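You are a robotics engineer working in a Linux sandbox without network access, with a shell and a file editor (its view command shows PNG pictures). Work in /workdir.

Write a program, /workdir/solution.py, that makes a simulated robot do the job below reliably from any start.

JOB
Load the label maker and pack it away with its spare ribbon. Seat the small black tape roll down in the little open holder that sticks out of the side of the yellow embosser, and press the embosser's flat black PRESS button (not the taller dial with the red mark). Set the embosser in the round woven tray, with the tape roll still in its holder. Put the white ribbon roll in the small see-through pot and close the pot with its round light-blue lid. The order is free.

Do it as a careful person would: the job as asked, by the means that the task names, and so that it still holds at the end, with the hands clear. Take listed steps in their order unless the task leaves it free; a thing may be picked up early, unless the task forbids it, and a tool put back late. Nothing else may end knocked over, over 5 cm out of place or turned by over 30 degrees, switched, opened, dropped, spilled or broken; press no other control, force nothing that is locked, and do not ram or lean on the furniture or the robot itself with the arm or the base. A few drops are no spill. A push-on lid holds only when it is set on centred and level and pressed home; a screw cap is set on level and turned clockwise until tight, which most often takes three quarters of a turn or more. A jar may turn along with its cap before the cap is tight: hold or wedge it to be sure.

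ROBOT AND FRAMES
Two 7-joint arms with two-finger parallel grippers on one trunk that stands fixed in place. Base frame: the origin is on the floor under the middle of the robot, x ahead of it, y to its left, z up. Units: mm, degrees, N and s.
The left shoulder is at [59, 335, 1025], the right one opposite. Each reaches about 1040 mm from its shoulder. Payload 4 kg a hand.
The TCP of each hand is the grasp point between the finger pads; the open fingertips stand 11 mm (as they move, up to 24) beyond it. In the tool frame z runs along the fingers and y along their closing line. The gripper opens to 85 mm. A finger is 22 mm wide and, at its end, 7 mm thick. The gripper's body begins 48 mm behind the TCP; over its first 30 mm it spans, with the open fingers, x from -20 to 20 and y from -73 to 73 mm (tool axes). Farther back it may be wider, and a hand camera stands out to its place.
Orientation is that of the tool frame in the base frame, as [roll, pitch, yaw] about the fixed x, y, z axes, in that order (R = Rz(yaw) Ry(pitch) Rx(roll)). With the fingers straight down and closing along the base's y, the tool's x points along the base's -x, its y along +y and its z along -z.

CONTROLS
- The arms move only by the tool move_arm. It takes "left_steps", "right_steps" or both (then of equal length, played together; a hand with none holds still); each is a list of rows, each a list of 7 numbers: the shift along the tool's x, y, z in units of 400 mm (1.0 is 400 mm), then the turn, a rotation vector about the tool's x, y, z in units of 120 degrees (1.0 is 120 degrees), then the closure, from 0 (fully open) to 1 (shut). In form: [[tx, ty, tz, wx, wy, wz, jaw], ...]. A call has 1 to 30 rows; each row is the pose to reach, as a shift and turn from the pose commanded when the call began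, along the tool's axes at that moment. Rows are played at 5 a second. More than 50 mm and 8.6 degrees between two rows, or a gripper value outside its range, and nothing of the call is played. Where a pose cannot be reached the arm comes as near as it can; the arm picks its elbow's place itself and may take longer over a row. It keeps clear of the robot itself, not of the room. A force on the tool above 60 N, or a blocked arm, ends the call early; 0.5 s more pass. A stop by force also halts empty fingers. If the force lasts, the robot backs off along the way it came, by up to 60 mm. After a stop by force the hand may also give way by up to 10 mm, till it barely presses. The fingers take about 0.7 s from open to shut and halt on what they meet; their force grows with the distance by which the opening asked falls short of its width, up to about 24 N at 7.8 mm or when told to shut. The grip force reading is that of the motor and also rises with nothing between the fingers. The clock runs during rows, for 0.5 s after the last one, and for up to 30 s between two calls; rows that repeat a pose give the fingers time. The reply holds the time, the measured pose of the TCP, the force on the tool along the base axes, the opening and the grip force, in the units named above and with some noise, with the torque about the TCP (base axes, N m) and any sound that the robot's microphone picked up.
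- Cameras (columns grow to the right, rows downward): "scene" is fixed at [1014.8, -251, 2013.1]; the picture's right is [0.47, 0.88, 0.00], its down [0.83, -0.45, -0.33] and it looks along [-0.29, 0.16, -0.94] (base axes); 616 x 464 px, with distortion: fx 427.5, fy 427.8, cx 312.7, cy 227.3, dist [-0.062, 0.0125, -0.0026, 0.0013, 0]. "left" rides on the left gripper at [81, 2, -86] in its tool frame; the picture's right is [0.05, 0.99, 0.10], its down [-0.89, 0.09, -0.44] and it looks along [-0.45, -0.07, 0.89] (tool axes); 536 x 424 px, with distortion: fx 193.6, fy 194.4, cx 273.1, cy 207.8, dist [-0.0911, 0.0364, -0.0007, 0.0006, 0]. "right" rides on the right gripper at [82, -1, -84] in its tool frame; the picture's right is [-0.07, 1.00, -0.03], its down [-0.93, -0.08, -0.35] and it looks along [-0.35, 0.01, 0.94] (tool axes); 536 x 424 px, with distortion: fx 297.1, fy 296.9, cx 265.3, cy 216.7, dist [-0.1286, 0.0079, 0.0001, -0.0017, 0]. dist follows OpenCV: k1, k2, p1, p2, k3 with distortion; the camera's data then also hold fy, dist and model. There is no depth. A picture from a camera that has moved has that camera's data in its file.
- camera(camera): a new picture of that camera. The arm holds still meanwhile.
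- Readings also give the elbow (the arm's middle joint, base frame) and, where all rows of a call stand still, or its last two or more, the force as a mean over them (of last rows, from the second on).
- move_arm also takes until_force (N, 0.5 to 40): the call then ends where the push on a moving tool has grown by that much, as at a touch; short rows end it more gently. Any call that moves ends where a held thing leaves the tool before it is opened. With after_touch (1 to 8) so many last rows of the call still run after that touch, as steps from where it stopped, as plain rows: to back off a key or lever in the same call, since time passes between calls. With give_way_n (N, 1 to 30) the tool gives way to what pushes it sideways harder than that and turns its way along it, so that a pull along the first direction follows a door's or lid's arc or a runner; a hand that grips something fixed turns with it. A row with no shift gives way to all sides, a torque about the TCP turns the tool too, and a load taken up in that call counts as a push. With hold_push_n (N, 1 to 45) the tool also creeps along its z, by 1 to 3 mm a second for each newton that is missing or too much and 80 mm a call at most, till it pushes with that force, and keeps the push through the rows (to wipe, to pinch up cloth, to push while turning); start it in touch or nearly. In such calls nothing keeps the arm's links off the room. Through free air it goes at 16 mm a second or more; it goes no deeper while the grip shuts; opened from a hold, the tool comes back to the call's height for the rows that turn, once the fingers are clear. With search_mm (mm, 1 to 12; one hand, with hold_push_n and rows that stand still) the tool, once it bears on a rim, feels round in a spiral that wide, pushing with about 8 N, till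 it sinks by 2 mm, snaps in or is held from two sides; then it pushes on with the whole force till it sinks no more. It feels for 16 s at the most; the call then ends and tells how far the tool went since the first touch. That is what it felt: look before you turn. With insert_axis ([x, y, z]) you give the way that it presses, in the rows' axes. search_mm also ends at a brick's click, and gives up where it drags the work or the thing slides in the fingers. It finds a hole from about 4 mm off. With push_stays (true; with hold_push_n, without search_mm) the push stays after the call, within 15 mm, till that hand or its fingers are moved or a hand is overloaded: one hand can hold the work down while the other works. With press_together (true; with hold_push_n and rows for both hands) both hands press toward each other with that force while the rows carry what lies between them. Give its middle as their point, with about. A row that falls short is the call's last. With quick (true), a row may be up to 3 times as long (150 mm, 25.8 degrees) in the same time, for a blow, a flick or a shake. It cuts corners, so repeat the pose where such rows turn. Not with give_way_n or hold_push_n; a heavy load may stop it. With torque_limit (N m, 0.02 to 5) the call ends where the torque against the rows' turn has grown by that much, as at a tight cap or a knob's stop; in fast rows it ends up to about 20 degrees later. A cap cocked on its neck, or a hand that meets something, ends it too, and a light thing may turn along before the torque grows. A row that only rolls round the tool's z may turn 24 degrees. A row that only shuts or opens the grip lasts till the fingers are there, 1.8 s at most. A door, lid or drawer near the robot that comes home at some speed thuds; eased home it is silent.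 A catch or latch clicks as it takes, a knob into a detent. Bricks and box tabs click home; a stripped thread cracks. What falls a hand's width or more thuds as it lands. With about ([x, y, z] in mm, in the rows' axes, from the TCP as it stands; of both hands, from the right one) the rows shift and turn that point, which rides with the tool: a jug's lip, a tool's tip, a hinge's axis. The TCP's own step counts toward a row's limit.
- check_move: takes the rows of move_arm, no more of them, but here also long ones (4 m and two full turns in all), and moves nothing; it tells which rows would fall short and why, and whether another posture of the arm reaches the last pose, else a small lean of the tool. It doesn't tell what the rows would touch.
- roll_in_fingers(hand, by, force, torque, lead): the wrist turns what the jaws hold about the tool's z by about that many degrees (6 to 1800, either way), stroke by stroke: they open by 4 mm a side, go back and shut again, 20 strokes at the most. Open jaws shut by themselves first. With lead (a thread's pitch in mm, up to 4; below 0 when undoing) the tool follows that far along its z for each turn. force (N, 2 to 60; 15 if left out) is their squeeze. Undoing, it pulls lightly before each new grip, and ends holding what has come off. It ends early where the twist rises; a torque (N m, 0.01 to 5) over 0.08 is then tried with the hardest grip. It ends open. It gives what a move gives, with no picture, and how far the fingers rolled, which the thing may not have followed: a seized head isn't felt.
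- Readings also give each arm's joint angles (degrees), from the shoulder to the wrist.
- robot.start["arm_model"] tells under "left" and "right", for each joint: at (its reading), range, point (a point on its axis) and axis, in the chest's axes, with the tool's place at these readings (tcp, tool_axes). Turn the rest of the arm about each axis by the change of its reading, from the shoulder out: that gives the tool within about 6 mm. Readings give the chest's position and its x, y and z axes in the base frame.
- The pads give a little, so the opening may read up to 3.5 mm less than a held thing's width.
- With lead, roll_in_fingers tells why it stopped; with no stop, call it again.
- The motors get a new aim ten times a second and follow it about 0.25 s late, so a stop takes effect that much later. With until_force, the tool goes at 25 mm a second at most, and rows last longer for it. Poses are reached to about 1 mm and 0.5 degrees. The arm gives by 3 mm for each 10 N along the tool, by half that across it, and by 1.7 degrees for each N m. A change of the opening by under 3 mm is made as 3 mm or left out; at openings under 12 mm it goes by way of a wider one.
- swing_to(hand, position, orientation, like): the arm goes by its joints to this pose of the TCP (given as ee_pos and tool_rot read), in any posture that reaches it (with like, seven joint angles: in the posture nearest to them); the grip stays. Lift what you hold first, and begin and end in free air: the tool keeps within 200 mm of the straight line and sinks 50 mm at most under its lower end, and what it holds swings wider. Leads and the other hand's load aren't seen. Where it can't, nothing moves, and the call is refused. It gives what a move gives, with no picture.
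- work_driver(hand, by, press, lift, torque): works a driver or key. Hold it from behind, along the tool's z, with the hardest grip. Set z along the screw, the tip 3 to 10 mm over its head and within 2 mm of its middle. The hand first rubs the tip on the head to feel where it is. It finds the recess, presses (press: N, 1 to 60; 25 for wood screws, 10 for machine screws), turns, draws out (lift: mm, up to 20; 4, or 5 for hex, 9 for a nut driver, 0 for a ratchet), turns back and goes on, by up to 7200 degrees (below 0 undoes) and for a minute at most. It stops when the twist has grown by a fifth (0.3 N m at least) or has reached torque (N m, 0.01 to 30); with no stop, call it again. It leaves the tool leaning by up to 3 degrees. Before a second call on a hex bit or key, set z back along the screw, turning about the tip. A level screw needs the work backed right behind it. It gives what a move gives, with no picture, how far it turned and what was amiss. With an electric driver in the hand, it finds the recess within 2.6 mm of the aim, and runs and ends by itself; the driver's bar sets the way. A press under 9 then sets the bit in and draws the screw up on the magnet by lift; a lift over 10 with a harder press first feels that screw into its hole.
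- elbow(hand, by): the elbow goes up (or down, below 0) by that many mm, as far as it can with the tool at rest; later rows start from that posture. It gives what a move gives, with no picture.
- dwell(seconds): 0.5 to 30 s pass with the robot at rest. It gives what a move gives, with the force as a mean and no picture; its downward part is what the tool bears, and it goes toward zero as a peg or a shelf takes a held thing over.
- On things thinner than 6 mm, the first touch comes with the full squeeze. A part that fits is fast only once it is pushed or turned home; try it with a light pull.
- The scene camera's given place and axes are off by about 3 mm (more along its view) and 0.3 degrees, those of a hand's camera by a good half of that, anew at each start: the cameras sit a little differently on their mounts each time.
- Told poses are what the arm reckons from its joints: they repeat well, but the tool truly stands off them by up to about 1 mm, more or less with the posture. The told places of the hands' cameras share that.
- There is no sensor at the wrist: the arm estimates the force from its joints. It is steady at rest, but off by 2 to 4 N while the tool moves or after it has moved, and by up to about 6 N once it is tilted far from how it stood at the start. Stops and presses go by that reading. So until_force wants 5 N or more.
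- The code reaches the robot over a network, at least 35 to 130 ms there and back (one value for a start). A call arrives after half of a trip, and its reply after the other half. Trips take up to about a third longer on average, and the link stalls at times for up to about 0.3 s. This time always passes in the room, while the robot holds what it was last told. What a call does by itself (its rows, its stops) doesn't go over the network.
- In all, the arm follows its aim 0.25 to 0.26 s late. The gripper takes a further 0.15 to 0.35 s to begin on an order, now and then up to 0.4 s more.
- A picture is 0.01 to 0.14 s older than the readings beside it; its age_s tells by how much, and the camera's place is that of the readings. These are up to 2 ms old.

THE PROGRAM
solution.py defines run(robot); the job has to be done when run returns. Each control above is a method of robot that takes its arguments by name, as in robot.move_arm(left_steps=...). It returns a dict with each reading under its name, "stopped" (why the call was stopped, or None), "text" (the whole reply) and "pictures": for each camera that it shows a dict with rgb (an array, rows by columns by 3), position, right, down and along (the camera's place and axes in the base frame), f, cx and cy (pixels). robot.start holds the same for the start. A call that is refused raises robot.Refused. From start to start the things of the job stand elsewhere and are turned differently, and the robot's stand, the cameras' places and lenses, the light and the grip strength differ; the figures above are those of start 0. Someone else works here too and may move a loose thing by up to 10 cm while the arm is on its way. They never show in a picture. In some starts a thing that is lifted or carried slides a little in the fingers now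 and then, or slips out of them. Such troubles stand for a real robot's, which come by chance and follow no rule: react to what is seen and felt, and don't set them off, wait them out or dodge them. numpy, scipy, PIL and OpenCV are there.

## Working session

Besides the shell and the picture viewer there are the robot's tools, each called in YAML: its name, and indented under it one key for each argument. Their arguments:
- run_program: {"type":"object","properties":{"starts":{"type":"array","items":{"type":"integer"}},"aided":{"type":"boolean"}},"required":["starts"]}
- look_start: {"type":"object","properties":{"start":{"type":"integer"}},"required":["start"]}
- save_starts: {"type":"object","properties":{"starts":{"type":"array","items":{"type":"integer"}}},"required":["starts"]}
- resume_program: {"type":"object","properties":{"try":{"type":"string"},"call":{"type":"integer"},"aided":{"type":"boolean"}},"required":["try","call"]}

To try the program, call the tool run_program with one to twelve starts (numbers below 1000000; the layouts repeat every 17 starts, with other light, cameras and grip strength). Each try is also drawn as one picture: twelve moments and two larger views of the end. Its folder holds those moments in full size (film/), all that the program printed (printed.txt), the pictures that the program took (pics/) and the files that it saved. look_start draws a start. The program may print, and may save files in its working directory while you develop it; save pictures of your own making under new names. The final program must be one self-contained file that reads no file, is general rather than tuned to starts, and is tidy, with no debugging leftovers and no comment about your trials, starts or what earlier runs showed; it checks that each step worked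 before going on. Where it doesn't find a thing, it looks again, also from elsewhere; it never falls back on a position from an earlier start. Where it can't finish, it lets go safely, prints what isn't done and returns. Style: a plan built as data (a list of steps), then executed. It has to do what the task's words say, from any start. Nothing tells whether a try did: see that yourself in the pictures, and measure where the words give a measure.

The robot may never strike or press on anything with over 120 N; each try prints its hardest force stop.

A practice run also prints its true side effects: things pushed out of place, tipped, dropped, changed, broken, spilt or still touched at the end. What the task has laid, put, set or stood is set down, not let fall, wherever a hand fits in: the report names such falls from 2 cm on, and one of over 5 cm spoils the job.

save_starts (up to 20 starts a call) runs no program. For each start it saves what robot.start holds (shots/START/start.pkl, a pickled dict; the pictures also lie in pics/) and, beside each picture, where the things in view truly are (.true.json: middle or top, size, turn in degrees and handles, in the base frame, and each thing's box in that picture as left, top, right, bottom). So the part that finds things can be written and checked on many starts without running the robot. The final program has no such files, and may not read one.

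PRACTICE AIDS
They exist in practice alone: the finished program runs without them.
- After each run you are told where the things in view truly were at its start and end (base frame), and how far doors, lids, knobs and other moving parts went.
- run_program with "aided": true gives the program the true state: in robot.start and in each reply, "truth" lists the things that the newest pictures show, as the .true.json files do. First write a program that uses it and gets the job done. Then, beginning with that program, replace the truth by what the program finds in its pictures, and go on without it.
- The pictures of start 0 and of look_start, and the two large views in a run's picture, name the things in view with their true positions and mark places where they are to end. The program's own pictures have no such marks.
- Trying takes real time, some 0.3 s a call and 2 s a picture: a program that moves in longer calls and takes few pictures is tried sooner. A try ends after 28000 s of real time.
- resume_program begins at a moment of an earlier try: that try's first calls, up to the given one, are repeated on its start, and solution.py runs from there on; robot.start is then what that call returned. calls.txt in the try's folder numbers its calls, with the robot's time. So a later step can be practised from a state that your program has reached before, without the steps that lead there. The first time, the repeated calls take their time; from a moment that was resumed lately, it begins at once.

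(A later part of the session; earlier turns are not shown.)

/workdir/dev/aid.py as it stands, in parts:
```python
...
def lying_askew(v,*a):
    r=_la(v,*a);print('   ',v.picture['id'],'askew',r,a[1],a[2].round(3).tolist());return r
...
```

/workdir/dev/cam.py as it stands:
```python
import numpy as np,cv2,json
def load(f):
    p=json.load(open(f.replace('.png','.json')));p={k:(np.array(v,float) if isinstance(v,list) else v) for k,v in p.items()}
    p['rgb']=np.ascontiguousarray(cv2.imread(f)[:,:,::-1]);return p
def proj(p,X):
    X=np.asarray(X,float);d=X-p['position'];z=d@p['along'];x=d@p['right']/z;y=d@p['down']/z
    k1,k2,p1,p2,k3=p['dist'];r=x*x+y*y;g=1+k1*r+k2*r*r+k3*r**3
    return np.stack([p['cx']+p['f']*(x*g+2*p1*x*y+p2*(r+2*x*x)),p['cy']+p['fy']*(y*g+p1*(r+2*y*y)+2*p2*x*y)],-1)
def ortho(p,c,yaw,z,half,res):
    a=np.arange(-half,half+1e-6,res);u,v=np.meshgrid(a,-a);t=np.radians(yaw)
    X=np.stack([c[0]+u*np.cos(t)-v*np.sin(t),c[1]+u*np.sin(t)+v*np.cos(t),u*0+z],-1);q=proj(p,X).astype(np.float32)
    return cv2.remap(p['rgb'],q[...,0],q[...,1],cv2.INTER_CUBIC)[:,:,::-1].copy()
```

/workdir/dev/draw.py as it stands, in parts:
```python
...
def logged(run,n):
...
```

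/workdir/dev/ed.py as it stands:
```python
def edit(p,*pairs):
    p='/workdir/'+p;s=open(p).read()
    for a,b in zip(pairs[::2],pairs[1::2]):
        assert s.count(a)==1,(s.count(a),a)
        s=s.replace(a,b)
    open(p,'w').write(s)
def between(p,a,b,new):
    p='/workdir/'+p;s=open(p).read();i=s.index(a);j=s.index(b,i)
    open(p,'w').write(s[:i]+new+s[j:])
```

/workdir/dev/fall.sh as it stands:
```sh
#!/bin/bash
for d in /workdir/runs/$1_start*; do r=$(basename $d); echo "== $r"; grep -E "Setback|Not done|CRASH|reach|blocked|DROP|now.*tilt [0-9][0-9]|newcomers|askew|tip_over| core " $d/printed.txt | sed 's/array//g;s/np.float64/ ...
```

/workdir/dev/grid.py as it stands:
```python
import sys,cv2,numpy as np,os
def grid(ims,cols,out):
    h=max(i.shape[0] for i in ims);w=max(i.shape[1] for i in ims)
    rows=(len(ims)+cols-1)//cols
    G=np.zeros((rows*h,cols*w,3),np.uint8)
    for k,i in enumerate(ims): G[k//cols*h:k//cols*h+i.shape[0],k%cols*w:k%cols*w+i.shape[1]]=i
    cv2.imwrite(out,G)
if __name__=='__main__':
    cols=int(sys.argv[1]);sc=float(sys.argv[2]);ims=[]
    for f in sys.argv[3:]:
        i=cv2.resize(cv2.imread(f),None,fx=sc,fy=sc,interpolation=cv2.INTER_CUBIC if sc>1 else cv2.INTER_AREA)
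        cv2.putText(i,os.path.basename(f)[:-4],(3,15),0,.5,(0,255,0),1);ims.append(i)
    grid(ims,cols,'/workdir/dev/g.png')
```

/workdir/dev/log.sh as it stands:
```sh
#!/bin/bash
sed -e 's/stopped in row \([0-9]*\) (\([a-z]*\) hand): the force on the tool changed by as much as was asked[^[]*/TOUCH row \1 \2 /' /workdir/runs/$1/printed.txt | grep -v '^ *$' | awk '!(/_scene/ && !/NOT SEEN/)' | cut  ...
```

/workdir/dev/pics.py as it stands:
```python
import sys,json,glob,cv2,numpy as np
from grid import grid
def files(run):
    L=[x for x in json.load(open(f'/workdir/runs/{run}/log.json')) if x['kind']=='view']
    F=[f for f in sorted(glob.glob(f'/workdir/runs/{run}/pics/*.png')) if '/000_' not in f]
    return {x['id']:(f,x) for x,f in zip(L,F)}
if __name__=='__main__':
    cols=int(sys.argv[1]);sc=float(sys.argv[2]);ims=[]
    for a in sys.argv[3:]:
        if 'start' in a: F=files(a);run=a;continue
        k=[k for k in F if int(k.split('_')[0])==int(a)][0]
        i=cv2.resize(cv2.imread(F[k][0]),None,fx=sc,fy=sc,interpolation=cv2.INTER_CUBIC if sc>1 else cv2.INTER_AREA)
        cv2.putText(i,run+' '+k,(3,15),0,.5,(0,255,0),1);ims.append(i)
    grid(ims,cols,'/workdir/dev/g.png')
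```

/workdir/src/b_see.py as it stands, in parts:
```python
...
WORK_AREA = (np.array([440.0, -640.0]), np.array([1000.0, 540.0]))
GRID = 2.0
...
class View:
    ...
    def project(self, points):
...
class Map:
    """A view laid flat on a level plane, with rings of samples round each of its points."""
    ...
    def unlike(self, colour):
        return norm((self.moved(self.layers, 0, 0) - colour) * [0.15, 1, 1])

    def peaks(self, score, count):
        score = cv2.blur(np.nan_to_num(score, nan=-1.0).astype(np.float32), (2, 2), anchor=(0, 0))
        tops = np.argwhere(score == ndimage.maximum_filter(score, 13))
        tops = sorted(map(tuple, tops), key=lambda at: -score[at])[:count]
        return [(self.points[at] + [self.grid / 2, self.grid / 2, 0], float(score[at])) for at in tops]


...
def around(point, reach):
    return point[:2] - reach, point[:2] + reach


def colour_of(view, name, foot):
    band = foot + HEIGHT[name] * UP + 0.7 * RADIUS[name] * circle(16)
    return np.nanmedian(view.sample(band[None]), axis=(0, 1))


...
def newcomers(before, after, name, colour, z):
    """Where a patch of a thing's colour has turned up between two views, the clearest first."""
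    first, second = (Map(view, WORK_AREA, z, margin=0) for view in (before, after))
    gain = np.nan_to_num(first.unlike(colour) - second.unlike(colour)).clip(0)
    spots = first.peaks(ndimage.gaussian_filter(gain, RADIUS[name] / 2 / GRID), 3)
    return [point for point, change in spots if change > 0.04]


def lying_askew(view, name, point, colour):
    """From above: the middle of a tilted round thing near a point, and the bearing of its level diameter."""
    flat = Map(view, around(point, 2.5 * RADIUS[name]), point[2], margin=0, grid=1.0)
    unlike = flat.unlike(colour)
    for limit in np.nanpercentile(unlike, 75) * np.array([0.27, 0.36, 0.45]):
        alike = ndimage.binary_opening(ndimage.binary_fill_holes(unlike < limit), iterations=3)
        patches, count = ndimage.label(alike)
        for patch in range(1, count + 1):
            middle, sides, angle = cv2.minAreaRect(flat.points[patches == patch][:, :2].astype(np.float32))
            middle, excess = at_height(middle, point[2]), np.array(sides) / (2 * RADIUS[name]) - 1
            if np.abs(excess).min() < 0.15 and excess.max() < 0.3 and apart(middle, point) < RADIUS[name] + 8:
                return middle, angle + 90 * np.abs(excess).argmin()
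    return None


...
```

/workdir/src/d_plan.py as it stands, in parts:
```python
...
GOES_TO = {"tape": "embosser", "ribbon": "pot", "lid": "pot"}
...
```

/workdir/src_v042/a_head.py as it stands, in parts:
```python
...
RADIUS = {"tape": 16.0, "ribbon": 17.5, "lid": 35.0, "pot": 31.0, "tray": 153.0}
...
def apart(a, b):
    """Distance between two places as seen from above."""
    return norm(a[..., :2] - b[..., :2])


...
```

```bash
cd /workdir; cat dev/t20.py; cat dev/askew.py; cat dev/build.sh; cat dev/draw.py; dev/fall.sh 045; ls runs | tail -5; ls runs/045_start36
```

```text
from draw import *
import re
np.set_printoptions(suppress=True,precision=2)
R='036_start';ims=[]
for s,name,ref,now,looks in ((47,'tape',10,65,(79,)),(48,'tape',10,62,(73,76)),(49,'ribbon',None,152,(155,)),(37,'lid',None,136,(139,)),(34,'ribbon',None,117,(119,)),(47,'ribbon',None,144,(147,)),(45,'tape',10,62,(66,))):
    run=R+str(s);txt=open(f'../runs/{run}/printed.txt').read()
    g=int(re.search(r'(\d+)_\w+ stands_at '+name,txt).group(1))
    if ref is None: ref=max(int(k[:3]) for k in files(run) if 'scene' in k and int(k[:3])<g)
    gv,gt=logged(run,g);colour=colour_of(gv,name,gt[name].foot)
    a,_=logged(run,ref);b,T=logged(run,now);z=T['tray'].foot[2]+.9*RADIUS[name]
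    N=newcomers(a,b,name,gt[name].foot,z);print(s,name,'true',T[name].foot,N,colour.round(2))
    p=min(N,key=lambda q:apart(q,T[name].foot)) if name!='tape' else at_height(T[name].foot+3,z)
    for l in looks:
        v,_=logged(run,l);r=lying_askew(v,name,p,colour);print('   ',l,r)
        flat = Map(v, around(p, 2.5 * RADIUS[name]), p[2], margin=0, grid=1.0)
        u = flat.unlike(colour);u=np.nan_to_num(u/np.nanpercentile(u,75),nan=1)
        i=np.dstack([np.clip(u*200,0,255)]*3).astype(np.uint8);i[u<.45,2]=200
        ims.append(cv2.resize(i,(260,260),interpolation=cv2.INTER_NEAREST))
grid(ims,4,'g.png')
# test only: leave each small thing askew once
_rng=np.random.default_rng();_dropped=set();_put=Job.put_in_place
def _put2(self,name):
    h=self.held
    if h and name not in _dropped:
        _dropped.add(name);rig=self.rig;hand=h.hand;reach=rig.reach[hand];self.rise()
        off=(h.position-h.foot-HEIGHT[name]/2*UP)@h.grasp.axes
        mode='side' if name=='tape' else 'pot' if name=='lid' else _rng.choice(['side','lid'])
        az=_rng.uniform(-50,50)
        if mode=='side':
            p=self.free_spot(reach,h.foot+[_rng.uniform(0,150),_rng.uniform(-100,100),0])+40*UP;A=leaning(reach.azimuth(p)+az,80)
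        elif mode=='lid':
            p=self.things['lid'].foot+_rng.uniform(20,46)*heading(_rng.uniform(0,360))+24*UP;A=leaning(reach.azimuth(p),h.grasp.lean)
        else:
            az=_rng.uniform(-110,-60) if _rng.random()<.7 else _rng.uniform(60,110);pot=self.things['pot'].foot
            p=pot+44*heading(az)+56*UP;A=leaning(az+_rng.choice([0,180])*0,h.grasp.lean)
        self.go(hand,at_height(p+A@off,self.floor+130),A);rig.lower(hand,p+A@off,A,step=8)
        print('DROP',name,mode);rig.set_jaws(hand,OPENING[name]);self.rise();rig.set_jaws(hand,0.)
    _put(self,name)
Job.put_in_place=_put2
_pg=plan_grasp
def plan_grasp(reaches,name,things,bare):
    g=_pg(reaches,name,things,bare)
    if name in _dropped or name=='lid': return g
    h=min(HANDS,key=lambda h:pick_options(reaches[h],name,things,bare)[0][0]+15*(h!=g.hand))
    return g._replace(hand=h,cost=999,lean=LEANS[0],axes=pick_options(reaches[h],name,things,bare)[1][0])
#!/bin/bash
cd /workdir; cat src/*.py > solution.py; [ "$1" = dev ] && cat dev/aid.py >> solution.py; python -m py_compile solution.py; rm -rf __pycache__; wc -l solution.py
from lib import *
from cam import load
from grid import grid
def draw(v,n,p,size=460,tag='',layer=None):
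    E=np.vstack(outline(n,p,v.position));off,clear,px=edge_offsets(v,E,2.5)
    a=v.project(E[:,:3]);b=v.project(E[:,:3]+off[:,None]*E[:,3:6])
    c=(a.min(0)+a.max(0))/2;half=np.ptp(a,axis=0).max()*.62+3;k=size/2/half
    M=np.array([[k,0,size/2-k*c[0]],[0,k,size/2-k*c[1]]])
    src=np.ascontiguousarray(v.picture['rgb'][:,:,::-1]).astype(np.uint8)
    if layer is not None: src=np.repeat(np.clip(np.nan_to_num(v.layers[...,1:2])*300+40,0,255).astype(np.uint8),3,2)
    src[np.isnan(v.layers[...,0]),0]=90
    im=cv2.warpAffine(src,M,(size,size),flags=cv2.INTER_CUBIC)
    for x,y,cl in zip(a,b,clear):
        cv2.circle(im,tuple(np.rint(M@[*x,1]).astype(int)),1,(255,0,0),-1)
        if np.isfinite(cl): cv2.circle(im,tuple(np.rint(M@[*y,1]).astype(int)),2,(0,255,0) if cl>.6 else (0,0,255),-1)
    cv2.putText(im,tag,(3,15),0,.5,(0,255,0),1)
    return im
def mask(v,pos,axes,gap):
    points,tip=hand_points(gap),tip_length(gap)
    for side in (-1,1):
        for low,high in ((tip-31,tip),(tip-49,tip-29),(-70,tip-43)):
            v.hide(pos+points[(side*points[:,1]>=0)&(points[:,2]>=low)&(points[:,2]<=high)]@axes.T)
def hand_view(f,gap):
    s=int(f.split('start')[1].split('/')[0]);v=View(load(f'../runs/{f}.png'));h=f.split('_')[-1];st=start(s);v0=View(st['pictures'][h])
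    A0=Rotation.from_euler('xyz',st[h+'_tool_rot'],degrees=True).as_matrix();A=v.axes@v0.axes.T@A0
    mask(v,v.position-A@A0.T@(v0.position-st[h+'_ee_pos']),A,gap);return v,truth(s)
from pics import files
def logged(run,n):
    F=files(run);k=[k for k in F if int(k.split('_')[0])==n][0];f,x=F[k];h=k.split('_')[1]
    v=View(load(f));T={k:Place(np.array(p[:3]),p[3]) for k,p in x['true'].items()}
    if h in HANDS:
        v0=View(load(f'/workdir/runs/{run}/pics/000_{h}.png'));s=int(run.split('start')[1])
        if 'pose' in x: pos,A=np.array(x['pose'][0]),np.array(x['pose'][1])
        else:
            st=start(s);A0=Rotation.from_euler('xyz',st[h+'_tool_rot'],degrees=True).as_matrix();A=v.axes@v0.axes.T@A0
            pos=v.position-A@A0.T@(v0.position-st[h+'_ee_pos'])
        v.position+=x['shift']*v.axes[:,2];mask(v,pos,A,np.clip(x['gap'],0,85));v.pose=pos,A
    return v,T
== 045_start36
DROP tape side
Setback: the tape is not in the fingers
    076_right core -1.8294553775476492
    058_right core -0.2303156964515179
#76 t167.1 tip_over
Setback: the tape fell upside down
      ~ tape now [644.   3. 901.] (was [621. -11. 907.]) tilt 90
    newcomers [([643. ,  13. , 922.2])]
    095_right askew None [642.7  13.7 920.6] [3.9820001125335693, -0.003000000026077032, -0.0020000000949949026]
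Setback: the tape is not where it was
    newcomers [([643. ,  13. , 922.2])]
    121_right askew None [642.7  13.7 920.6] [3.9820001125335693, -0.003000000026077032, -0.0020000000949949026]
Setback: the tape is nowhere to be seen
    newcomers [([643. ,  13. , 922.2])]
    147_right askew None [642.7  13.7 920.6] [3.9820001125335693, -0.003000000026077032, -0.0020000000949949026]
Setback: the tape is nowhere to be seen
    newcomers [([643. ,  13. , 922.2])]
    173_right askew (([642.2,   4.7, 920.6]), (90.0)) [642.7  13.7 920.6] [3.9820001125335693, -0.003000000026077032, -0.002000000
#173 t333.2 tip_over
Setback: the tape is nowhere to be seen
    189_right core -0.23527838898290115
    058_right core -0.2303156964515179
Setback: the tape is not in the fingers
DROP ribbon side
      ~ ribbon now [557. -85. 900.] (was [568.   2. 907.]) tilt 90
Setback: the ribbon is not in the fingers
    newcomers [([553. , -79. , 923.7])]
    222_left askew (([558.7, -86.5, 921.9]), (11.309932708740234)) [552.5 -78.4 921.9] [5.561999797821045, 0.04500000178813934, -0
#222 t437.9 tip_over
Setback: the ribbon is not where it was
      ~ ribbon now [555.  11. 907.] (was [557. -85. 900.]) tilt 180
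      ~ ribbon now [643. 132. 997.] (was [555.  11. 907.]) tilt 180
      ~ ribbon now [672. 118. 965.] (was [643. 132. 997.]) tilt 180
      ~ ribbon now [706. 107. 911.] (was [672. 118. 965.]) tilt 180
DROP lid pot
      ~ lid now [693. 142. 904.] (was [604. 169. 907.]) tilt 59
Setback: the lid is not in the fingers
    newcomers []
Setback: the lid is nowhere to be seen
    newcomers []
Setback: the lid is nowhere to be seen
    newcomers []
Setback: the lid is nowhere to be seen
    newcomers []
Setback: the lid is nowhere to be seen
    newcomers []
Setback: the lid is nowhere to be seen
    newcomers []
Setback: the lid is nowhere to be seen
Not done: the tape roll sits in its holder
Not done: the PRESS button has been pressed
Not done: the pot is closed with its lid
043_start48
044_start34
044_start39
044_start47
045_start36
calls.txt
film
film.png
log.json
pics
printed.txt
solution.py
```

```bash
cd /workdir/dev; cat lib.py | head -20; cat > t22.py <<'E'
from draw import *
import re
np.set_printoptions(suppress=True,precision=3)
ims=[]
run='045_start36'
gv,gt=logged(run,58);colour=colour_of(gv,'tape',gt['tape'].foot);print(colour)
p=np.array([642.7,13.7,920.6])
for l in (95,173):
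    v,_=logged(run,l);r=lying_askew(v,'tape',p,colour);print(l,r)
    flat = Map(v, around(p, 2.5 * RADIUS['tape']), p[2], margin=0, grid=1.0)
    u = flat.unlike(colour);print(np.nanpercentile(u,75));u=np.nan_to_num(u/np.nanpercentile(u,75),nan=1)
    i=np.dstack([np.clip(u*200,0,255)]*3).astype(np.uint8);i[u<.45,2]=200
    ims.append(cv2.resize(i,(300,300),interpolation=cv2.INTER_NEAREST))
    px=v.project(flat.points).astype(np.float32)
    ims.append(cv2.resize(cv2.remap(np.ascontiguousarray(v.picture['rgb'][:,:,::-1]).astype(np.uint8),px,None,cv2.INTER_LINEAR),(300,300)))
grid(ims,4,'g.png')
E
python t22.py; ls ../runs/045_start36/pics | grep scene.png | tr '\n' ' '; ./log.sh 045_start36 160 2>/dev/null | sed -n '/#18[0-9]/,/#20[0-9]/p' | head -50
```

```text
import glob,json,pickle,sys,time
def source(parts='abcdef'):
    return '\n'.join(open(f).read().rstrip('\n')+'\n' for f in sorted(glob.glob('/workdir/src/*.py')) if f.split('/')[-1][0] in parts)
exec(compile(source(),'src','exec'))
NAMES={'embossing tape roll':'tape','ribbon roll':'ribbon','lid':'lid','weaning pot':'pot','seagrass tray':'tray','tape embosser':'embosser'}
def to_places(t):
    o={}
    for x in t:
        n=NAMES.get(x['name'])
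        if n:
            p=Place(at_height(x['centre'],x['foot_top_z'][0]),x['yaw'])
            if n=='embosser': p=Place(p.point([-21.5,0]),p.yaw)
            o[n]=p
    return o
def truth(s):
    o={}
    for f in glob.glob('/workdir/shots/*/pics/000_*.true.json'):
        if int(f.split('/')[3])%17==s%17: o.update(to_places(json.load(open(f))['things']))
    return o
def start(s): return pickle.load(open(f'/workdir/shots/{s}/start.pkl','rb'))
[ 3.976 -0.001 -0.   ]
95 (array([642.188,   4.565, 920.6  ]), np.float64(84.80557250976562))
0.28653635013122986
173 (array([642.2,   4.7, 920.6]), np.float64(90.0))
0.28372832044835017
000_scene.png 005_scene.png 014_scene.png 021_scene.png 028_scene.png 066_scene.png 089_scene.png 111_scene.png 115_scene.png 119_scene.png 120_scene.png 143_scene.png 147_scene.png 148_scene.png 171_scene.png 175_scene.png 176_scene.png 198_scene.png 212_scene.png 225_scene.png 243_scene.png 244_scene.png 250_scene.png 264_scene.png 287_scene.png 305_scene.png 306_scene.png 328_scene.png 329_scene.png 330_scene.png 351_scene.png 352_scene.png 353_scene.png 375_scene.png 376_scene.png 377_scene.png 398_scene.png 399_scene.png 400_scene.png 421_scene.png 422_scene.png 423_scene.png 444_scene.png 445_scene.png #183 t361.0 survey
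      ~ tape now [614. -65. 907.] (was [644.   3. 901.]) tilt 0
#184 t361.0 pick_up tape
    186_right tape [612.7 -63.  906.2] 0.0 like 1.50 err [-1.3  2.  -0.8] 0.0 tilt 0
    lower short 0.0 give [ 0.5  0.4 -1.1]
    189_right stands_at tape [-0.9 -0.8  0. ] 0.92
    189_right core -0.23527838898290115
    058_right core -0.2303156964515179
#190 t373.2 put_in_place tape
    #191 t374.8 stopped in row 5 (right hand): the held thing left the tool; the commanded pose is now the measured one [] [([611.2, -63.4, 1006.5], [1.1, -0.8,
      ~ tape now [614. -53. 907.] (was [614. -65. 907.]) tilt 0
    193_right held lean 3 gap 0.0 drift [-3.9 13.6  0. ] offset [  4.7  13.4 -26.8] true [-377.7  161.8 -140.7] tilt 0
Setback: the tape is not in the fingers
#195 t384.4 survey
#196 t384.4 pick_up ribbon
    198_left ribbon [568.6   1.6 906.2] -0.0 like 1.50 err [ 0.6 -0.4 -0.8] -0.0 tilt 0
    lower short 0.0 give [-1.3  0.1 -0.2]
    201_left stands_at ribbon [-0.9 -0.1  0. ] 1.00
    lower short 0.0 give [-1.7 -0.  -0.3]
DROP ribbon side
#208 t412.0 put_in_place ribbon
```

View /workdir/dev/g.png

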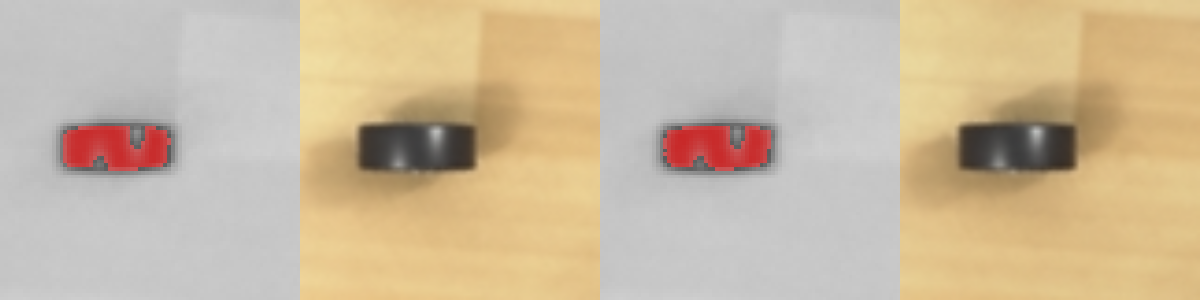

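```bash
cd /workdir/dev; cat > t23.py <<'E'
from draw import *
import re
np.set_printoptions(suppress=True,precision=3)
ims=[]
run='045_start36'
sc=sorted(int(k[:3]) for k in files(run) if 'scene' in k);print(sc)
txt=open(f'../runs/{run}/printed.txt').read()
g=int(re.search(r'(\d+)_\w+ stands_at lid',txt).group(1));print(g)
ref=max(k for k in sc if k<g);now=min(k for k in sc if k>g)
a,Ta=logged(run,ref);b,T=logged(run,now)
colour=colour_of(a,'lid',Ta['lid'].foot);print(colour,T['lid'],T['pot'])
z=T['tray'].foot[2]+35
first, second = (Map(view, WORK_AREA, z, margin=0) for view in (a, b))
gain = np.nan_to_num(first.unlike(colour) - second.unlike(colour)).clip(0)
for s in (35/2,8):print(first.peaks(ndimage.gaussian_filter(gain, s / GRID), 4))
for v in (a,b):
    c=v.project(T['pot'].foot).astype(int)
    ims.append(cv2.resize(np.ascontiguousarray(v.picture['rgb'][c[1]-60:c[1]+40,c[0]-50:c[0]+50,::-1]).astype(np.uint8),(500,500),interpolation=cv2.INTER_CUBIC))
grid(ims,2,'g.png')
E
python t23.py
```

```text
[3, 10, 16, 22, 53, 71, 89, 93, 97, 98, 119, 123, 124, 145, 149, 150, 171, 184, 196, 213, 214, 220, 233, 255, 272, 273, 294, 295, 296, 317, 318, 319, 340, 341, 342, 363, 364, 365, 386, 387, 388, 409, 410]
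260
[ 5.518 -0.037 -0.038] Place(foot=array([693., 142., 904.]), yaw=0.0) Place(foot=array([706., 107., 907.]), yaw=0.0)
[(array([701., 145., 942.]), 0.03952120244503021), (array([ 605., -267.,  942.]), 0.0035068003926426172), (array([ 589., -351.,  942.]), 0.0034507119562476873), (array([ 677., -225.,  942.]), 0.0033089208882302046)]
[(array([713., 149., 942.]), 0.0897051990032196), (array([675., 133., 942.]), 0.0728520005941391), (array([ 597., -271.,  942.]), 0.0067826686426997185), (array([ 585., -339.,  942.]), 0.006376754026859999)]
```

View /workdir/dev/g.png

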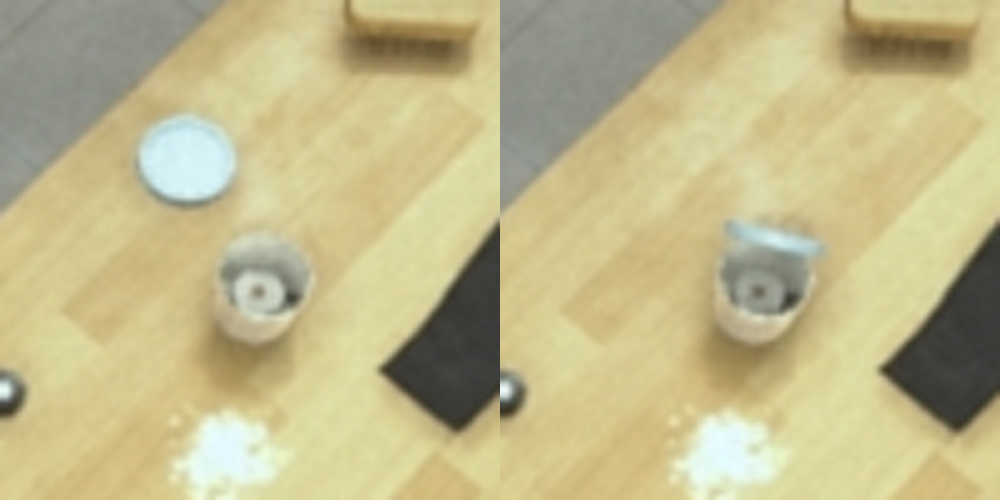

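```bash
cd /workdir/dev; cat > e.py <<'E'
from ed import *
edit('src/b_see.py','if change > 0.04]','if change > 0.02]',
"""    for limit in np.nanpercentile(unlike, 75) * np.array([0.27, 0.36, 0.45]):
        alike = ndimage.binary_opening(ndimage.binary_fill_holes(unlike < limit), iterations=3)
        patches, count = ndimage.label(alike)
""","""    for limit in np.nanpercentile(unlike, 75) * np.array([0.27, 0.36, 0.45, 0.6]):
        alike = ndimage.binary_fill_holes(ndimage.binary_closing(unlike < limit, iterations=2))
        patches, count = ndimage.label(ndimage.binary_opening(alike, iterations=3))
""")
E
python e.py; cat > t24.py <<'E'
from draw import *
import re,ast
np.set_printoptions(suppress=True,precision=1)
for f in sorted(glob.glob('../runs/04[3-9]*/printed.txt')+glob.glob('../runs/03[5-9]*/printed.txt')):
    run=f.split('/')[2];txt=open(f).read()
    for m in re.finditer(r'(\d+)_\w+ askew (None|\(\(.*?\)\)) \[([^\]]*)\] (\[.*\])',txt):
        n=int(m.group(1));p=np.array(m.group(3).split(),float);c=np.array(ast.literal_eval(m.group(4)))
        v,T=logged(run,n)
        name=min(GOES_TO,key=lambda k:apart(T[k].foot,p) if k in T else 1e9)
        print(run,n,name,T[name].foot,'was',m.group(2)[:40],'now',lying_askew(v,name,p,c))
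E
python t24.py
```

```text
045_start36 95 tape [644.   3. 901.] was None now (array([641.7,   4.7, 920.6]), np.float64(90.0))
045_start36 121 tape [644.   3. 901.] was None now (array([641.7,   4.2, 920.6]), np.float64(90.0))
045_start36 147 tape [644.   3. 901.] was None now (array([641.7,   4.7, 920.6]), np.float64(90.0))
```

```bash
cd /workdir/dev; grep -h "askew" ../runs/04[3-5]*/printed.txt | cut -c1-220; sed -i 's/askew (None|\\(\\(.\*?\\)\\))/askew (None|\\(.*?\\)\\))/' t24.py; python t24.py
```

```text
    180_left askew (array([725.8, 281.4, 930.3]), np.float64(161.56504821777344)) [721.5 290.  930.3] [5.375999927520752, -0.06800000369548798, 0.004000000189989805]
    153_left askew (array([686.5,  -0.4, 919.2]), np.float64(63.434959411621094)) [686.9   5.2 919.2] [5.441999912261963, 0.006000000052154064, -0.03700000047683716]
    147_left askew (array([638.6, 401.2, 920.8]), np.float64(81.8698959350586)) [643.  409.2 920.8] [5.304999828338623, 0.07599999755620956, -0.008999999612569809]
    219_left askew (array([729.7, 200.1, 936.6]), np.float64(180.0)) [729.2 192.6 936.6] [4.9070000648498535, -0.020999999716877937, -0.019999999552965164]
    145_left askew (array([653.7, -54.5, 912.9]), np.float64(99.46232223510742)) [650.7 -55.2 912.9] [5.438000202178955, 0.0560000017285347, -0.017999999225139618]
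    201_left askew (array([771.3, 311.2, 928.7]), np.float64(45.0)) [772.8 305.7 928.7] [5.263000011444092, -0.03799999877810478, -0.023000000044703484]
    095_right askew None [642.7  13.7 920.6] [3.9820001125335693, -0.003000000026077032, -0.0020000000949949026]
    121_right askew None [642.7  13.7 920.6] [3.9820001125335693, -0.003000000026077032, -0.0020000000949949026]
    147_right askew None [642.7  13.7 920.6] [3.9820001125335693, -0.003000000026077032, -0.0020000000949949026]
    173_right askew (array([642.2,   4.7, 920.6]), np.float64(90.0)) [642.7  13.7 920.6] [3.9820001125335693, -0.003000000026077032, -0.0020000000949949026]
    222_left askew (array([558.7, -86.5, 921.9]), np.float64(11.309932708740234)) [552.5 -78.4 921.9] [5.561999797821045, 0.04500000178813934, -0.006000000052154064]
043_start48 180 lid [723. 285. 887.] was (array([725.8, 281.4, 930.3]), np.float6 now (array([725.8, 281.4, 930.3]), np.float64(161.56504821777344))
044_start34 153 ribbon [685.   1. 898.] was (array([686.5,  -0.4, 919.2]), np.float6 now (array([686.5,  -0.5, 919.2]), np.float64(63.434959411621094))
044_start39 147 ribbon [643. 400. 915.] was (array([638.6, 401.2, 920.8]), np.float6 now (array([640.2, 401.3, 920.8]), np.float64(75.96376037597656))
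044_start39 219 lid [729. 196. 894.] was (array([729.7, 200.1, 936.6]), np.float6 now (array([729.7, 200.1, 936.6]), np.float64(180.0))
044_start47 145 ribbon [652. -55. 890.] was (array([653.7, -54.5, 912.9]), np.float6 now (array([653.7, -54.5, 912.9]), np.float64(99.46232223510742))
044_start47 201 lid [772. 308. 892.] was (array([771.3, 311.2, 928.7]), np.float6 now (array([771.3, 311.2, 928.7]), np.float64(45.0))
045_start36 95 tape [644.   3. 901.] was None now (array([641.7,   4.7, 920.6]), np.float64(90.0))
045_start36 121 tape [644.   3. 901.] was None now (array([641.7,   4.2, 920.6]), np.float64(90.0))
045_start36 147 tape [644.   3. 901.] was None now (array([641.7,   4.7, 920.6]), np.float64(90.0))
045_start36 173 tape [644.   3. 901.] was (array([642.2,   4.7, 920.6]), np.float6 now (array([642.2,   4.7, 920.6]), np.float64(90.0))
045_start36 222 ribbon [557. -85. 900.] was (array([558.7, -86.5, 921.9]), np.float6 now (array([558.7, -86.5, 921.9]), np.float64(11.309932708740234))
```

```bash
cd /workdir; grep -n ATTEMPTS dev/aid.py; sed -i '/^ATTEMPTS *=/d' dev/aid.py; grep -n ATTEMPTS dev/aid.py; dev/build.sh dev; cat dev/askew.py >> solution.py
```

```text
82:ATTEMPTS=7
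1662 solution.py
```

run_program:
  starts: [36,41,45]
  aided: true

```text
start 36: the program ran to its end; ended at 882 s after 442 calls; force stops 0; side effects: weaning pot was pushed out of place; picture: runs/046_start36/film.png
truly, at the start (base frame, mm): embossing tape roll middle [621.0, -11.0, 913.0], turned 77.0 degrees; tape embosser tape bay top [754.0, -113.0, 916.0], turned -97.0 degrees; tape embosser press button middle [787.0, -51.0, 955.0], slid to -0.0 (shut 0.0, open 3.0); tape embosser middle [740.0, -66.0, 929.0], turned -97.0 degrees; seagrass tray middle [720.0, -344.0, 931.0], turned 151.0 degrees; ribbon roll middle [568.0, 2.0, 917.0], turned -82.0 degrees; weaning pot middle [706.0, 107.0, 931.0], turned -123.0 degrees; tape embosser size wheel middle [708.0, -41.0, 963.0], turned to 0.0 degrees (shut 0.0, open 180.0); lid middle [604.0, 169.0, 912.0], turned -109.0 degrees
truly, at the end (base frame, mm): embossing tape roll middle [709.0, -401.0, 929.0], turned -67.0 degrees; tape embosser tape bay top [709.0, -403.0, 922.0], turned -101.0 degrees; tape embosser press button middle [746.0, -343.0, 961.0], slid to -0.0 (shut 0.0, open 3.0); tape embosser middle [698.0, -355.0, 935.0], turned -101.0 degrees; seagrass tray middle [720.0, -344.0, 931.0], turned 151.0 degrees; ribbon roll middle [803.0, 60.0, 921.0], turned -38.0 degrees; weaning pot middle [803.0, 60.0, 931.0], turned -123.0 degrees; stained shirt middle [688.0, 559.0, 919.0], turned -92.0 degrees; stain brush middle [662.0, 361.0, 924.0], turned 35.0 degrees; tape embosser size wheel middle [667.0, -328.0, 969.0], turned to 0.0 degrees (shut 0.0, open 180.0)
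truly, parts that move: tape embosser press button slides from 0 (shut) to 3 (open) mm: -0 at the start, -0 to 3 on the way, -0 at the end; tape embosser size wheel turns from 0 (shut) to 180 (open) degrees: 0 at the start, 0 to 0 on the way, 0 at the end; sorting island colours bin turns from 0 (shut) to 38 (open) degrees: -0 at the start, -0 to -0 on the way, -0 at the end; sorting island darks bin turns from 0 (shut) to 38 (open) degrees: -0 at the start, -0 to -0 on the way, -0 at the end

start 41: the program ran to its end; ended at 684 s after 373 calls; force stops 0; side effects: none; picture: runs/046_start41/film.png
truly, at the start (base frame, mm): embossing tape roll middle [662.0, 65.0, 907.0], turned -22.0 degrees; tape embosser tape bay top [760.0, 48.0, 910.0], turned 100.0 degrees; tape embosser press button middle [747.0, -21.0, 949.0], slid to -0.0 (shut 0.0, open 3.0); tape embosser middle [787.0, 8.0, 923.0], turned 100.0 degrees; seagrass tray middle [733.0, -245.0, 925.0], turned 97.0 degrees; ribbon roll middle [623.0, 18.0, 911.0], turned -118.0 degrees; weaning pot middle [642.0, 199.0, 924.0], turned -85.0 degrees; lid middle [605.0, 332.0, 905.0], turned -88.0 degrees; stain brush middle [697.0, 424.0, 918.0], turned -45.0 degrees
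truly, at the end (base frame, mm): embossing tape roll middle [683.0, -190.0, 923.0], turned -84.0 degrees; tape embosser tape bay top [683.0, -190.0, 916.0], turned 100.0 degrees; tape embosser press button middle [669.0, -259.0, 955.0], slid to -0.0 (shut 0.0, open 3.0); tape embosser middle [710.0, -230.0, 929.0], turned 100.0 degrees; seagrass tray middle [728.0, -251.0, 925.0], turned 98.0 degrees; weaning pot middle [635.0, 201.0, 924.0], turned -84.0 degrees; stained shirt middle [653.0, 619.0, 913.0], turned -80.0 degrees; stain brush middle [697.0, 424.0, 918.0], turned -45.0 degrees; lid middle [635.0, 201.0, 947.0], turned -83.0 degrees; tape embosser size wheel middle [748.0, -246.0, 963.0], turned to 0.0 degrees (shut 0.0, open 180.0)
truly, parts that move: tape embosser press button slides from 0 (shut) to 3 (open) mm: -0 at the start, -0 to 3 on the way, -0 at the end; sorting island whites bin turns from 0 (shut) to 38 (open) degrees: -0 at the start, -0 to -0 on the way, -0 at the end; tape embosser size wheel turns from 0 (shut) to 180 (open) degrees: 0 at the start, 0 to 0 on the way, 0 at the end; sorting island colours bin turns from 0 (shut) to 38 (open) degrees: -0 at the start, -0 to -0 on the way, -0 at the end

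start 45: the program ran to its end; ended at 462 s after 237 calls; force stops 0; side effects: none; picture: runs/046_start45/film.png
truly, at the start (base frame, mm): embossing tape roll middle [793.0, 2.0, 900.0], turned 180.0 degrees; tape embosser tape bay top [825.0, -153.0, 903.0], turned -95.0 degrees; tape embosser press button middle [857.0, -90.0, 942.0], slid to -0.0 (shut 0.0, open 3.0); tape embosser middle [810.0, -107.0, 916.0], turned -95.0 degrees; seagrass tray middle [776.0, -356.0, 918.0], turned -82.0 degrees; ribbon roll middle [655.0, 107.0, 904.0], turned -134.0 degrees; weaning pot middle [763.0, 115.0, 917.0], turned -65.0 degrees; lid middle [634.0, 181.0, 899.0], turned -68.0 degrees; stain brush middle [732.0, 377.0, 911.0], turned 17.0 degrees; tape embosser size wheel middle [777.0, -82.0, 950.0], turned to 0.0 degrees (shut 0.0, open 180.0)
truly, at the end (base frame, mm): embossing tape roll middle [793.0, 2.0, 900.0], turned 180.0 degrees; tape embosser tape bay top [764.0, -414.0, 909.0], turned -101.0 degrees; tape embosser press button middle [801.0, -354.0, 948.0], slid to -0.0 (shut 0.0, open 3.0); tape embosser middle [753.0, -367.0, 922.0], turned -101.0 degrees; seagrass tray middle [776.0, -356.0, 918.0], turned -82.0 degrees; stained shirt middle [714.0, 536.0, 906.0], turned -96.0 degrees; tape embosser size wheel middle [722.0, -339.0, 956.0], turned to 0.0 degrees (shut 0.0, open 180.0); stain brush middle [732.0, 377.0, 911.0], turned 17.0 degrees
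truly, parts that move: tape embosser press button slides from 0 (shut) to 3 (open) mm: -0 at the start, -0 to -0 on the way, -0 at the end; tape embosser size wheel turns from 0 (shut) to 180 (open) degrees: 0 at the start, 0 to 0 on the way, 0 at the end; sorting island colours bin turns from 0 (shut) to 38 (open) degrees: -0 at the start, -0 to -0 on the way, -0 at the end; sorting island darks bin turns from 0 (shut) to 38 (open) degrees: -0 at the start, -0 to -0 on the way, -0 at the end
```

```bash
cd /workdir; dev/fall.sh 046 | cut -c1-170
```

```text
== 046_start36
DROP tape side
Setback: the tape is not in the fingers
    076_right core -1.920070785026177
    058_right core -0.2444515461540484
#76 t165.4 tip_over
Setback: the tape fell upside down
      ~ tape now [643.   1. 901.] (was [621. -11. 907.]) tilt 90
    newcomers [([641. ,  11. , 922.2])]
    095_right askew (([641.2,   2.9, 920.6]), (80.53767395019531)) [640.7  11.7 920.6] [3.9809999465942383, -0.003000000026077032,
#95 t213.5 tip_over
Setback: the tape is not where it was
    111_right core -0.3043886510153859
    058_right core -0.2444515461540484
DROP ribbon lid
      ~ ribbon now [622. 211. 905.] (was [568.   2. 907.]) tilt 22
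Setback: the ribbon is not in the fingers
    newcomers [([625. , 219. , 923.7])]
    162_left askew (([624.1, 210.7, 921.9]), (172.40535736083984)) [624.6 220.1 921.9] [5.553999900817871, 0.05000000074505806, -0
#162 t337.3 tip_over
Setback: the ribbon is not where it was
DROP lid pot
      ~ lid now [715.  70. 897.] (was [609. 168. 907.]) tilt 59
Setback: the lid is not in the fingers
    newcomers [([717. ,  61. , 941.2])]
    213_left askew (([714.6,  73.4, 937.7]), (18.43494987487793)) [716.5  62.7 937.7] [5.276000022888184, -0.010999999940395355, -
#213 t435.3 tip_over
Setback: the lid is not where it was
      ~ lid now [ 685.  -51. 1008.] (was [715.  70. 897.]) tilt 180
Setback: the pot is not where it was
      ~ lid now [597. 120. 907.] (was [ 685.  -51. 1008.]) tilt 180
      ~ lid now [ 655.  154. 1011.] (was [597. 120. 907.]) tilt 180
      ~ lid now [679. 129. 966.] (was [ 655.  154. 1011.]) tilt 180
Setback: the lid didn't go over the pot's rim
      ~ lid now [ 656.  152. 1010.] (was [679. 129. 966.]) tilt 177
      ~ lid now [ 655.  122. 1009.] (was [ 656.  152. 1010.]) tilt 177
      ~ lid now [684. 109. 963.] (was [ 655.  122. 1009.]) tilt 177
Setback: the lid didn't go over the pot's rim
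      ~ lid now [675.  -5. 907.] (was [684. 109. 963.]) tilt 180
      ~ lid now [ 665.  145. 1011.] (was [675.  -5. 907.]) tilt 180
      ~ lid now [ 666.  117. 1011.] (was [ 665.  145. 1011.]) tilt 180
      ~ lid now [700. 103. 965.] (was [ 666.  117. 1011.]) tilt 180
Setback: the lid didn't go over the pot's rim
      ~ lid now [ 677.  142. 1012.] (was [700. 103. 965.]) tilt 180
      ~ lid now [ 677.  113. 1011.] (was [ 677.  142. 1012.]) tilt 180
      ~ lid now [713.  97. 965.] (was [ 677.  113. 1011.]) tilt 180
Setback: the lid didn't go over the pot's rim
      ~ lid now [ 686.  139. 1011.] (was [713.  97. 965.]) tilt 180
      ~ lid now [ 686.  109. 1011.] (was [ 686.  139. 1011.]) tilt 180
      ~ lid now [729.  90. 966.] (was [ 686.  109. 1011.]) tilt 180
Setback: the lid didn't go over the pot's rim
      ~ lid now [ 697.  137. 1010.] (was [729.  90. 966.]) tilt 180
      ~ lid now [ 695.  104. 1011.] (was [ 697.  137. 1010.]) tilt 180
      ~ lid now [742.  83. 966.] (was [ 695.  104. 1011.]) tilt 180
Setback: the lid didn't go over the pot's rim
      ~ lid now [ 597. -130.  907.] (was [742.  83. 966.]) tilt 180
      ~ lid now [ 691.  107. 1010.] (was [ 597. -130.  907.]) tilt 180
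      ~ lid now [ 704.  101. 1009.] (was [ 691.  107. 1010.]) tilt 180
      ~ lid now [757.  78. 965.] (was [ 704.  101. 1009.]) tilt 180
Setback: the lid didn't go over the pot's rim
Not done: the ribbon roll lies in the pot
Not done: the pot is closed with its lid
== 046_start41
Setback: the tray seems to have been moved
DROP tape side
      ~ tape now [689.   4. 899.] (was [662.  65. 901.]) tilt 90
Setback: the tape is not in the fingers
    newcomers [([687. ,   7. , 915.5])]
    114_left askew None [686.5   7.1 913.9] [4.1519999504089355, -0.05700000002980232, -0.017000000923871994]
Setback: the tape is nowhere to be seen
    newcomers [([687. ,   7. , 915.5])]
    140_left askew (([691.1,   3.2, 913.9]), (96.34019136428833)) [686.5   7.1 913.9] [4.1519999504089355, -0.05700000002980232, -
#140 t244.3 tip_over
Setback: the tape is nowhere to be seen
      ~ tape now [652.  65. 901.] (was [689.   4. 899.]) tilt 180
    157_right core -1.4607498769315268
    078_left core 0.4162682439544154
#157 t282.9 tip_over
Setback: stopped in row 23 (left hand): the held thing left the tool; the commanded pose is now the measured one
    174_left core 0.34096562882976056
    078_left core 0.4162682439544154
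Setback: stopped in row 14 (left hand): the held thing left the tool; the commanded pose is now the measured one
    186_right core 0.1814267937369822
    174_left core 0.34096562882976056
Setback: stopped in row 9 (right hand): the held thing left the tool; the commanded pose is now the measured one
    198_right core 0.12422344265298599
    186_right core 0.1814267937369822
DROP ribbon lid
Setback: the ribbon is not in the fingers
    newcomers [([565., 329., 917.])]
    263_left askew (([573.8, 325.5, 915.2]), (45.0)) [564.3 329.5 915.2] [5.460999965667725, -0.03400000184774399, -0.026000000536
#263 t487.5 tip_over
Setback: the ribbon is not where it was
DROP lid pot
      ~ lid now [636. 163. 888.] (was [605. 332. 901.]) tilt 61
Setback: the lid is not in the fingers
    newcomers [([639. , 163. , 934.5])]
    335_left askew (([637.3, 166.5, 931. ]), (180.0)) [637.8 163.5 931. ] [5.380000114440918, -0.12300000339746475, -0.02500000037
#335 t608.3 tip_over
Setback: the lid is nowhere to be seen
== 046_start45
Setback: a pose lies out of reach
Setback: a pose lies out of reach
Setback: a pose lies out of reach
Setback: a pose lies out of reach
Setback: a pose lies out of reach
Setback: a pose lies out of reach
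Setback: a pose lies out of reach
Setback: a pose lies out of reach
Setback: a pose lies out of reach
Setback: a pose lies out of reach
DROP ribbon side
      ~ ribbon now [702.  58. 891.] (was [655. 107. 894.]) tilt 90
Setback: the ribbon is not in the fingers
    newcomers [([701.,  59., 911.])]
    154_left askew (([703.1,  55.3, 909.2]), (39.80556869506836)) [700.9  58.9 909.2] [5.586999893188477, 0.04500000178813934, -0.
#154 t307.9 tip_over
Setback: the ribbon is nowhere to be seen
      ~ ribbon now [621. 112. 894.] (was [702.  58. 891.]) tilt 180
      ~ ribbon now [684. 137. 982.] (was [621. 112. 894.]) tilt 180
      ~ ribbon now [730. 126. 953.] (was [684. 137. 982.]) tilt 180
      ~ ribbon now [764. 115. 898.] (was [730. 126. 953.]) tilt 180
Setback: a pose lies out of reach
Not done: the tape roll sits in its holder
Not done: the PRESS button has been pressed
```

```bash
cd /workdir/dev; ./log.sh 046_start36 200 2>/dev/null | sed -n '/DROP lid/,/#24[0-9]/p' | head -40; sed -n '212,226p' ../runs/046_start36/calls.txt | cut -c1-200; python - <<'E'
from pics import files
print([k for k in files('046_start36') if 205<int(k[:3])<240])
E
```

```text
DROP lid pot
#202 t412.9 put_in_place lid
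      ~ lid now [715.  70. 897.] (was [609. 168. 907.]) tilt 59
    204_left held lean 6 gap 0.0 drift [-6.1  9.9  0. ] offset [  7.2   9.  -19.6] true [ -87.1  -28.1 -107.3] tilt 59
Setback: the lid is not in the fingers
#206 t422.0 survey
    207_scene embosser NOT SEEN at former place
    207_scene embosser NOT SEEN [ 702.1 -333.9  913. ]
    207_scene pot NOT SEEN at former place
#207 t422.0 pick_up lid
    209_left lid NOT SEEN [715.  70. 897.]
#209 t427.0 seek_fallen
#209 t427.0 survey
    211_scene embosser NOT SEEN at former place
    211_scene embosser NOT SEEN [ 702.1 -333.9  913. ]
    newcomers [array([717. ,  61. , 941.2])]
    213_left askew (array([714.6,  73.4, 937.7]), np.float64(18.43494987487793)) [716.5  62.7 937.7] [5.276000022888184, -0.010999999940395355, -0.010999999940395355]
#213 t435.3 tip_over
    lower short 0.0 give [1.4 1.  0.3]
#218 t449.6 set_aside
    #220 t459.5 TOUCH row 18 left [] [([607.8, 177.8, 951.6], [-1.6, 1.6, 2.4], 69.6)]
    #221 t460.6 TOUCH row 2 left [] [([607.5, 177.7, 951.6], [-1.5, 1.5, 2.6], 69.6)]
    lower short 24.1 give [0. 0. 0.]
Setback: the lid is not where it was
#224 t467.1 survey
    225_scene embosser NOT SEEN at former place
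    225_scene embosser NOT SEEN [ 702.1 -333.9  913. ]
    225_scene lid NOT SEEN at former place
#225 t467.1 pick_up lid
    227_right lid [596.3 198.8 906.2] -0.0 like 1.50 err [-118.7  128.8    9.2] -0.0 tilt None
    lower short 0.0 give [1.4 0.2 1.4]
    230_right stands_at lid [-0.9 -0.7  0. ] 1.00
#231 t480.9 put_in_place lid
      ~ lid now [ 685.  -51. 1008.] (was [715.  70. 897.]) tilt 180
    234_right held lean 21 gap 70.0 drift [0.7 2.5 0. ] offset [  8.    2.4 -21.5] true [  8.9  -0.  -21.8] tilt 180
    234_right pot NOT SEEN [706. 107. 907.]
Setback: the pot is not where it was
#235 t487.1 set_aside
    lower short 0.0 give [1.5 0.6 2.6]
#240 t503.6 survey
212 435.3 s move_arm
213 435.4 s camera
214 440.6 s move_arm
215 445.0 s move_arm
216 446.8 s move_arm
217 448.4 s move_arm
218 449.6 s move_arm
219 455.3 s move_arm
220 459.5 s move_arm
221 460.6 s move_arm
222 462.2 s move_arm
223 463.9 s move_arm
224 467.1 s move_arm
225 467.2 s camera
226 472.6 s move_arm
['207_scene', '209_left', '211_scene', '213_left', '225_scene', '227_right', '230_right', '234_right']
```

```bash
cd /workdir/dev; cat > t22.py <<'E'
from draw import *
import re
np.set_printoptions(suppress=True,precision=3)
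ims=[]
run='046_start41'
colour=np.array([4.152,-.057,-.017])
p=np.array([686.5,7.1,913.9])
for l in (114,140):
    v,_=logged(run,l);r=lying_askew(v,'tape',p,colour);print(l,r)
    flat = Map(v, around(p, 2.5 * RADIUS['tape']), p[2], margin=0, grid=1.0)
    u = flat.unlike(colour);print(np.nanpercentile(u,75));u=np.nan_to_num(u/np.nanpercentile(u,75),nan=1)
    i=np.dstack([np.clip(u*200,0,255)]*3).astype(np.uint8);i[u<.45,2]=200;i[(u>=.45)&(u<.6),1]=200
    ims.append(cv2.resize(i,(300,300),interpolation=cv2.INTER_NEAREST))
    px=v.project(flat.points).astype(np.float32)
    ims.append(cv2.resize(cv2.remap(np.ascontiguousarray(v.picture['rgb'][:,:,::-1]).astype(np.uint8),px,None,cv2.INTER_LINEAR),(300,300)))
grid(ims,4,'g.png')
E
python t22.py
```

```text
114 (array([691.03,   3.39, 913.9 ]), np.float64(98.13010311126709))
0.24587548566387069
140 (array([691.159,   3.173, 913.9  ]), np.float64(96.34019136428833))
0.24087434333698113
```

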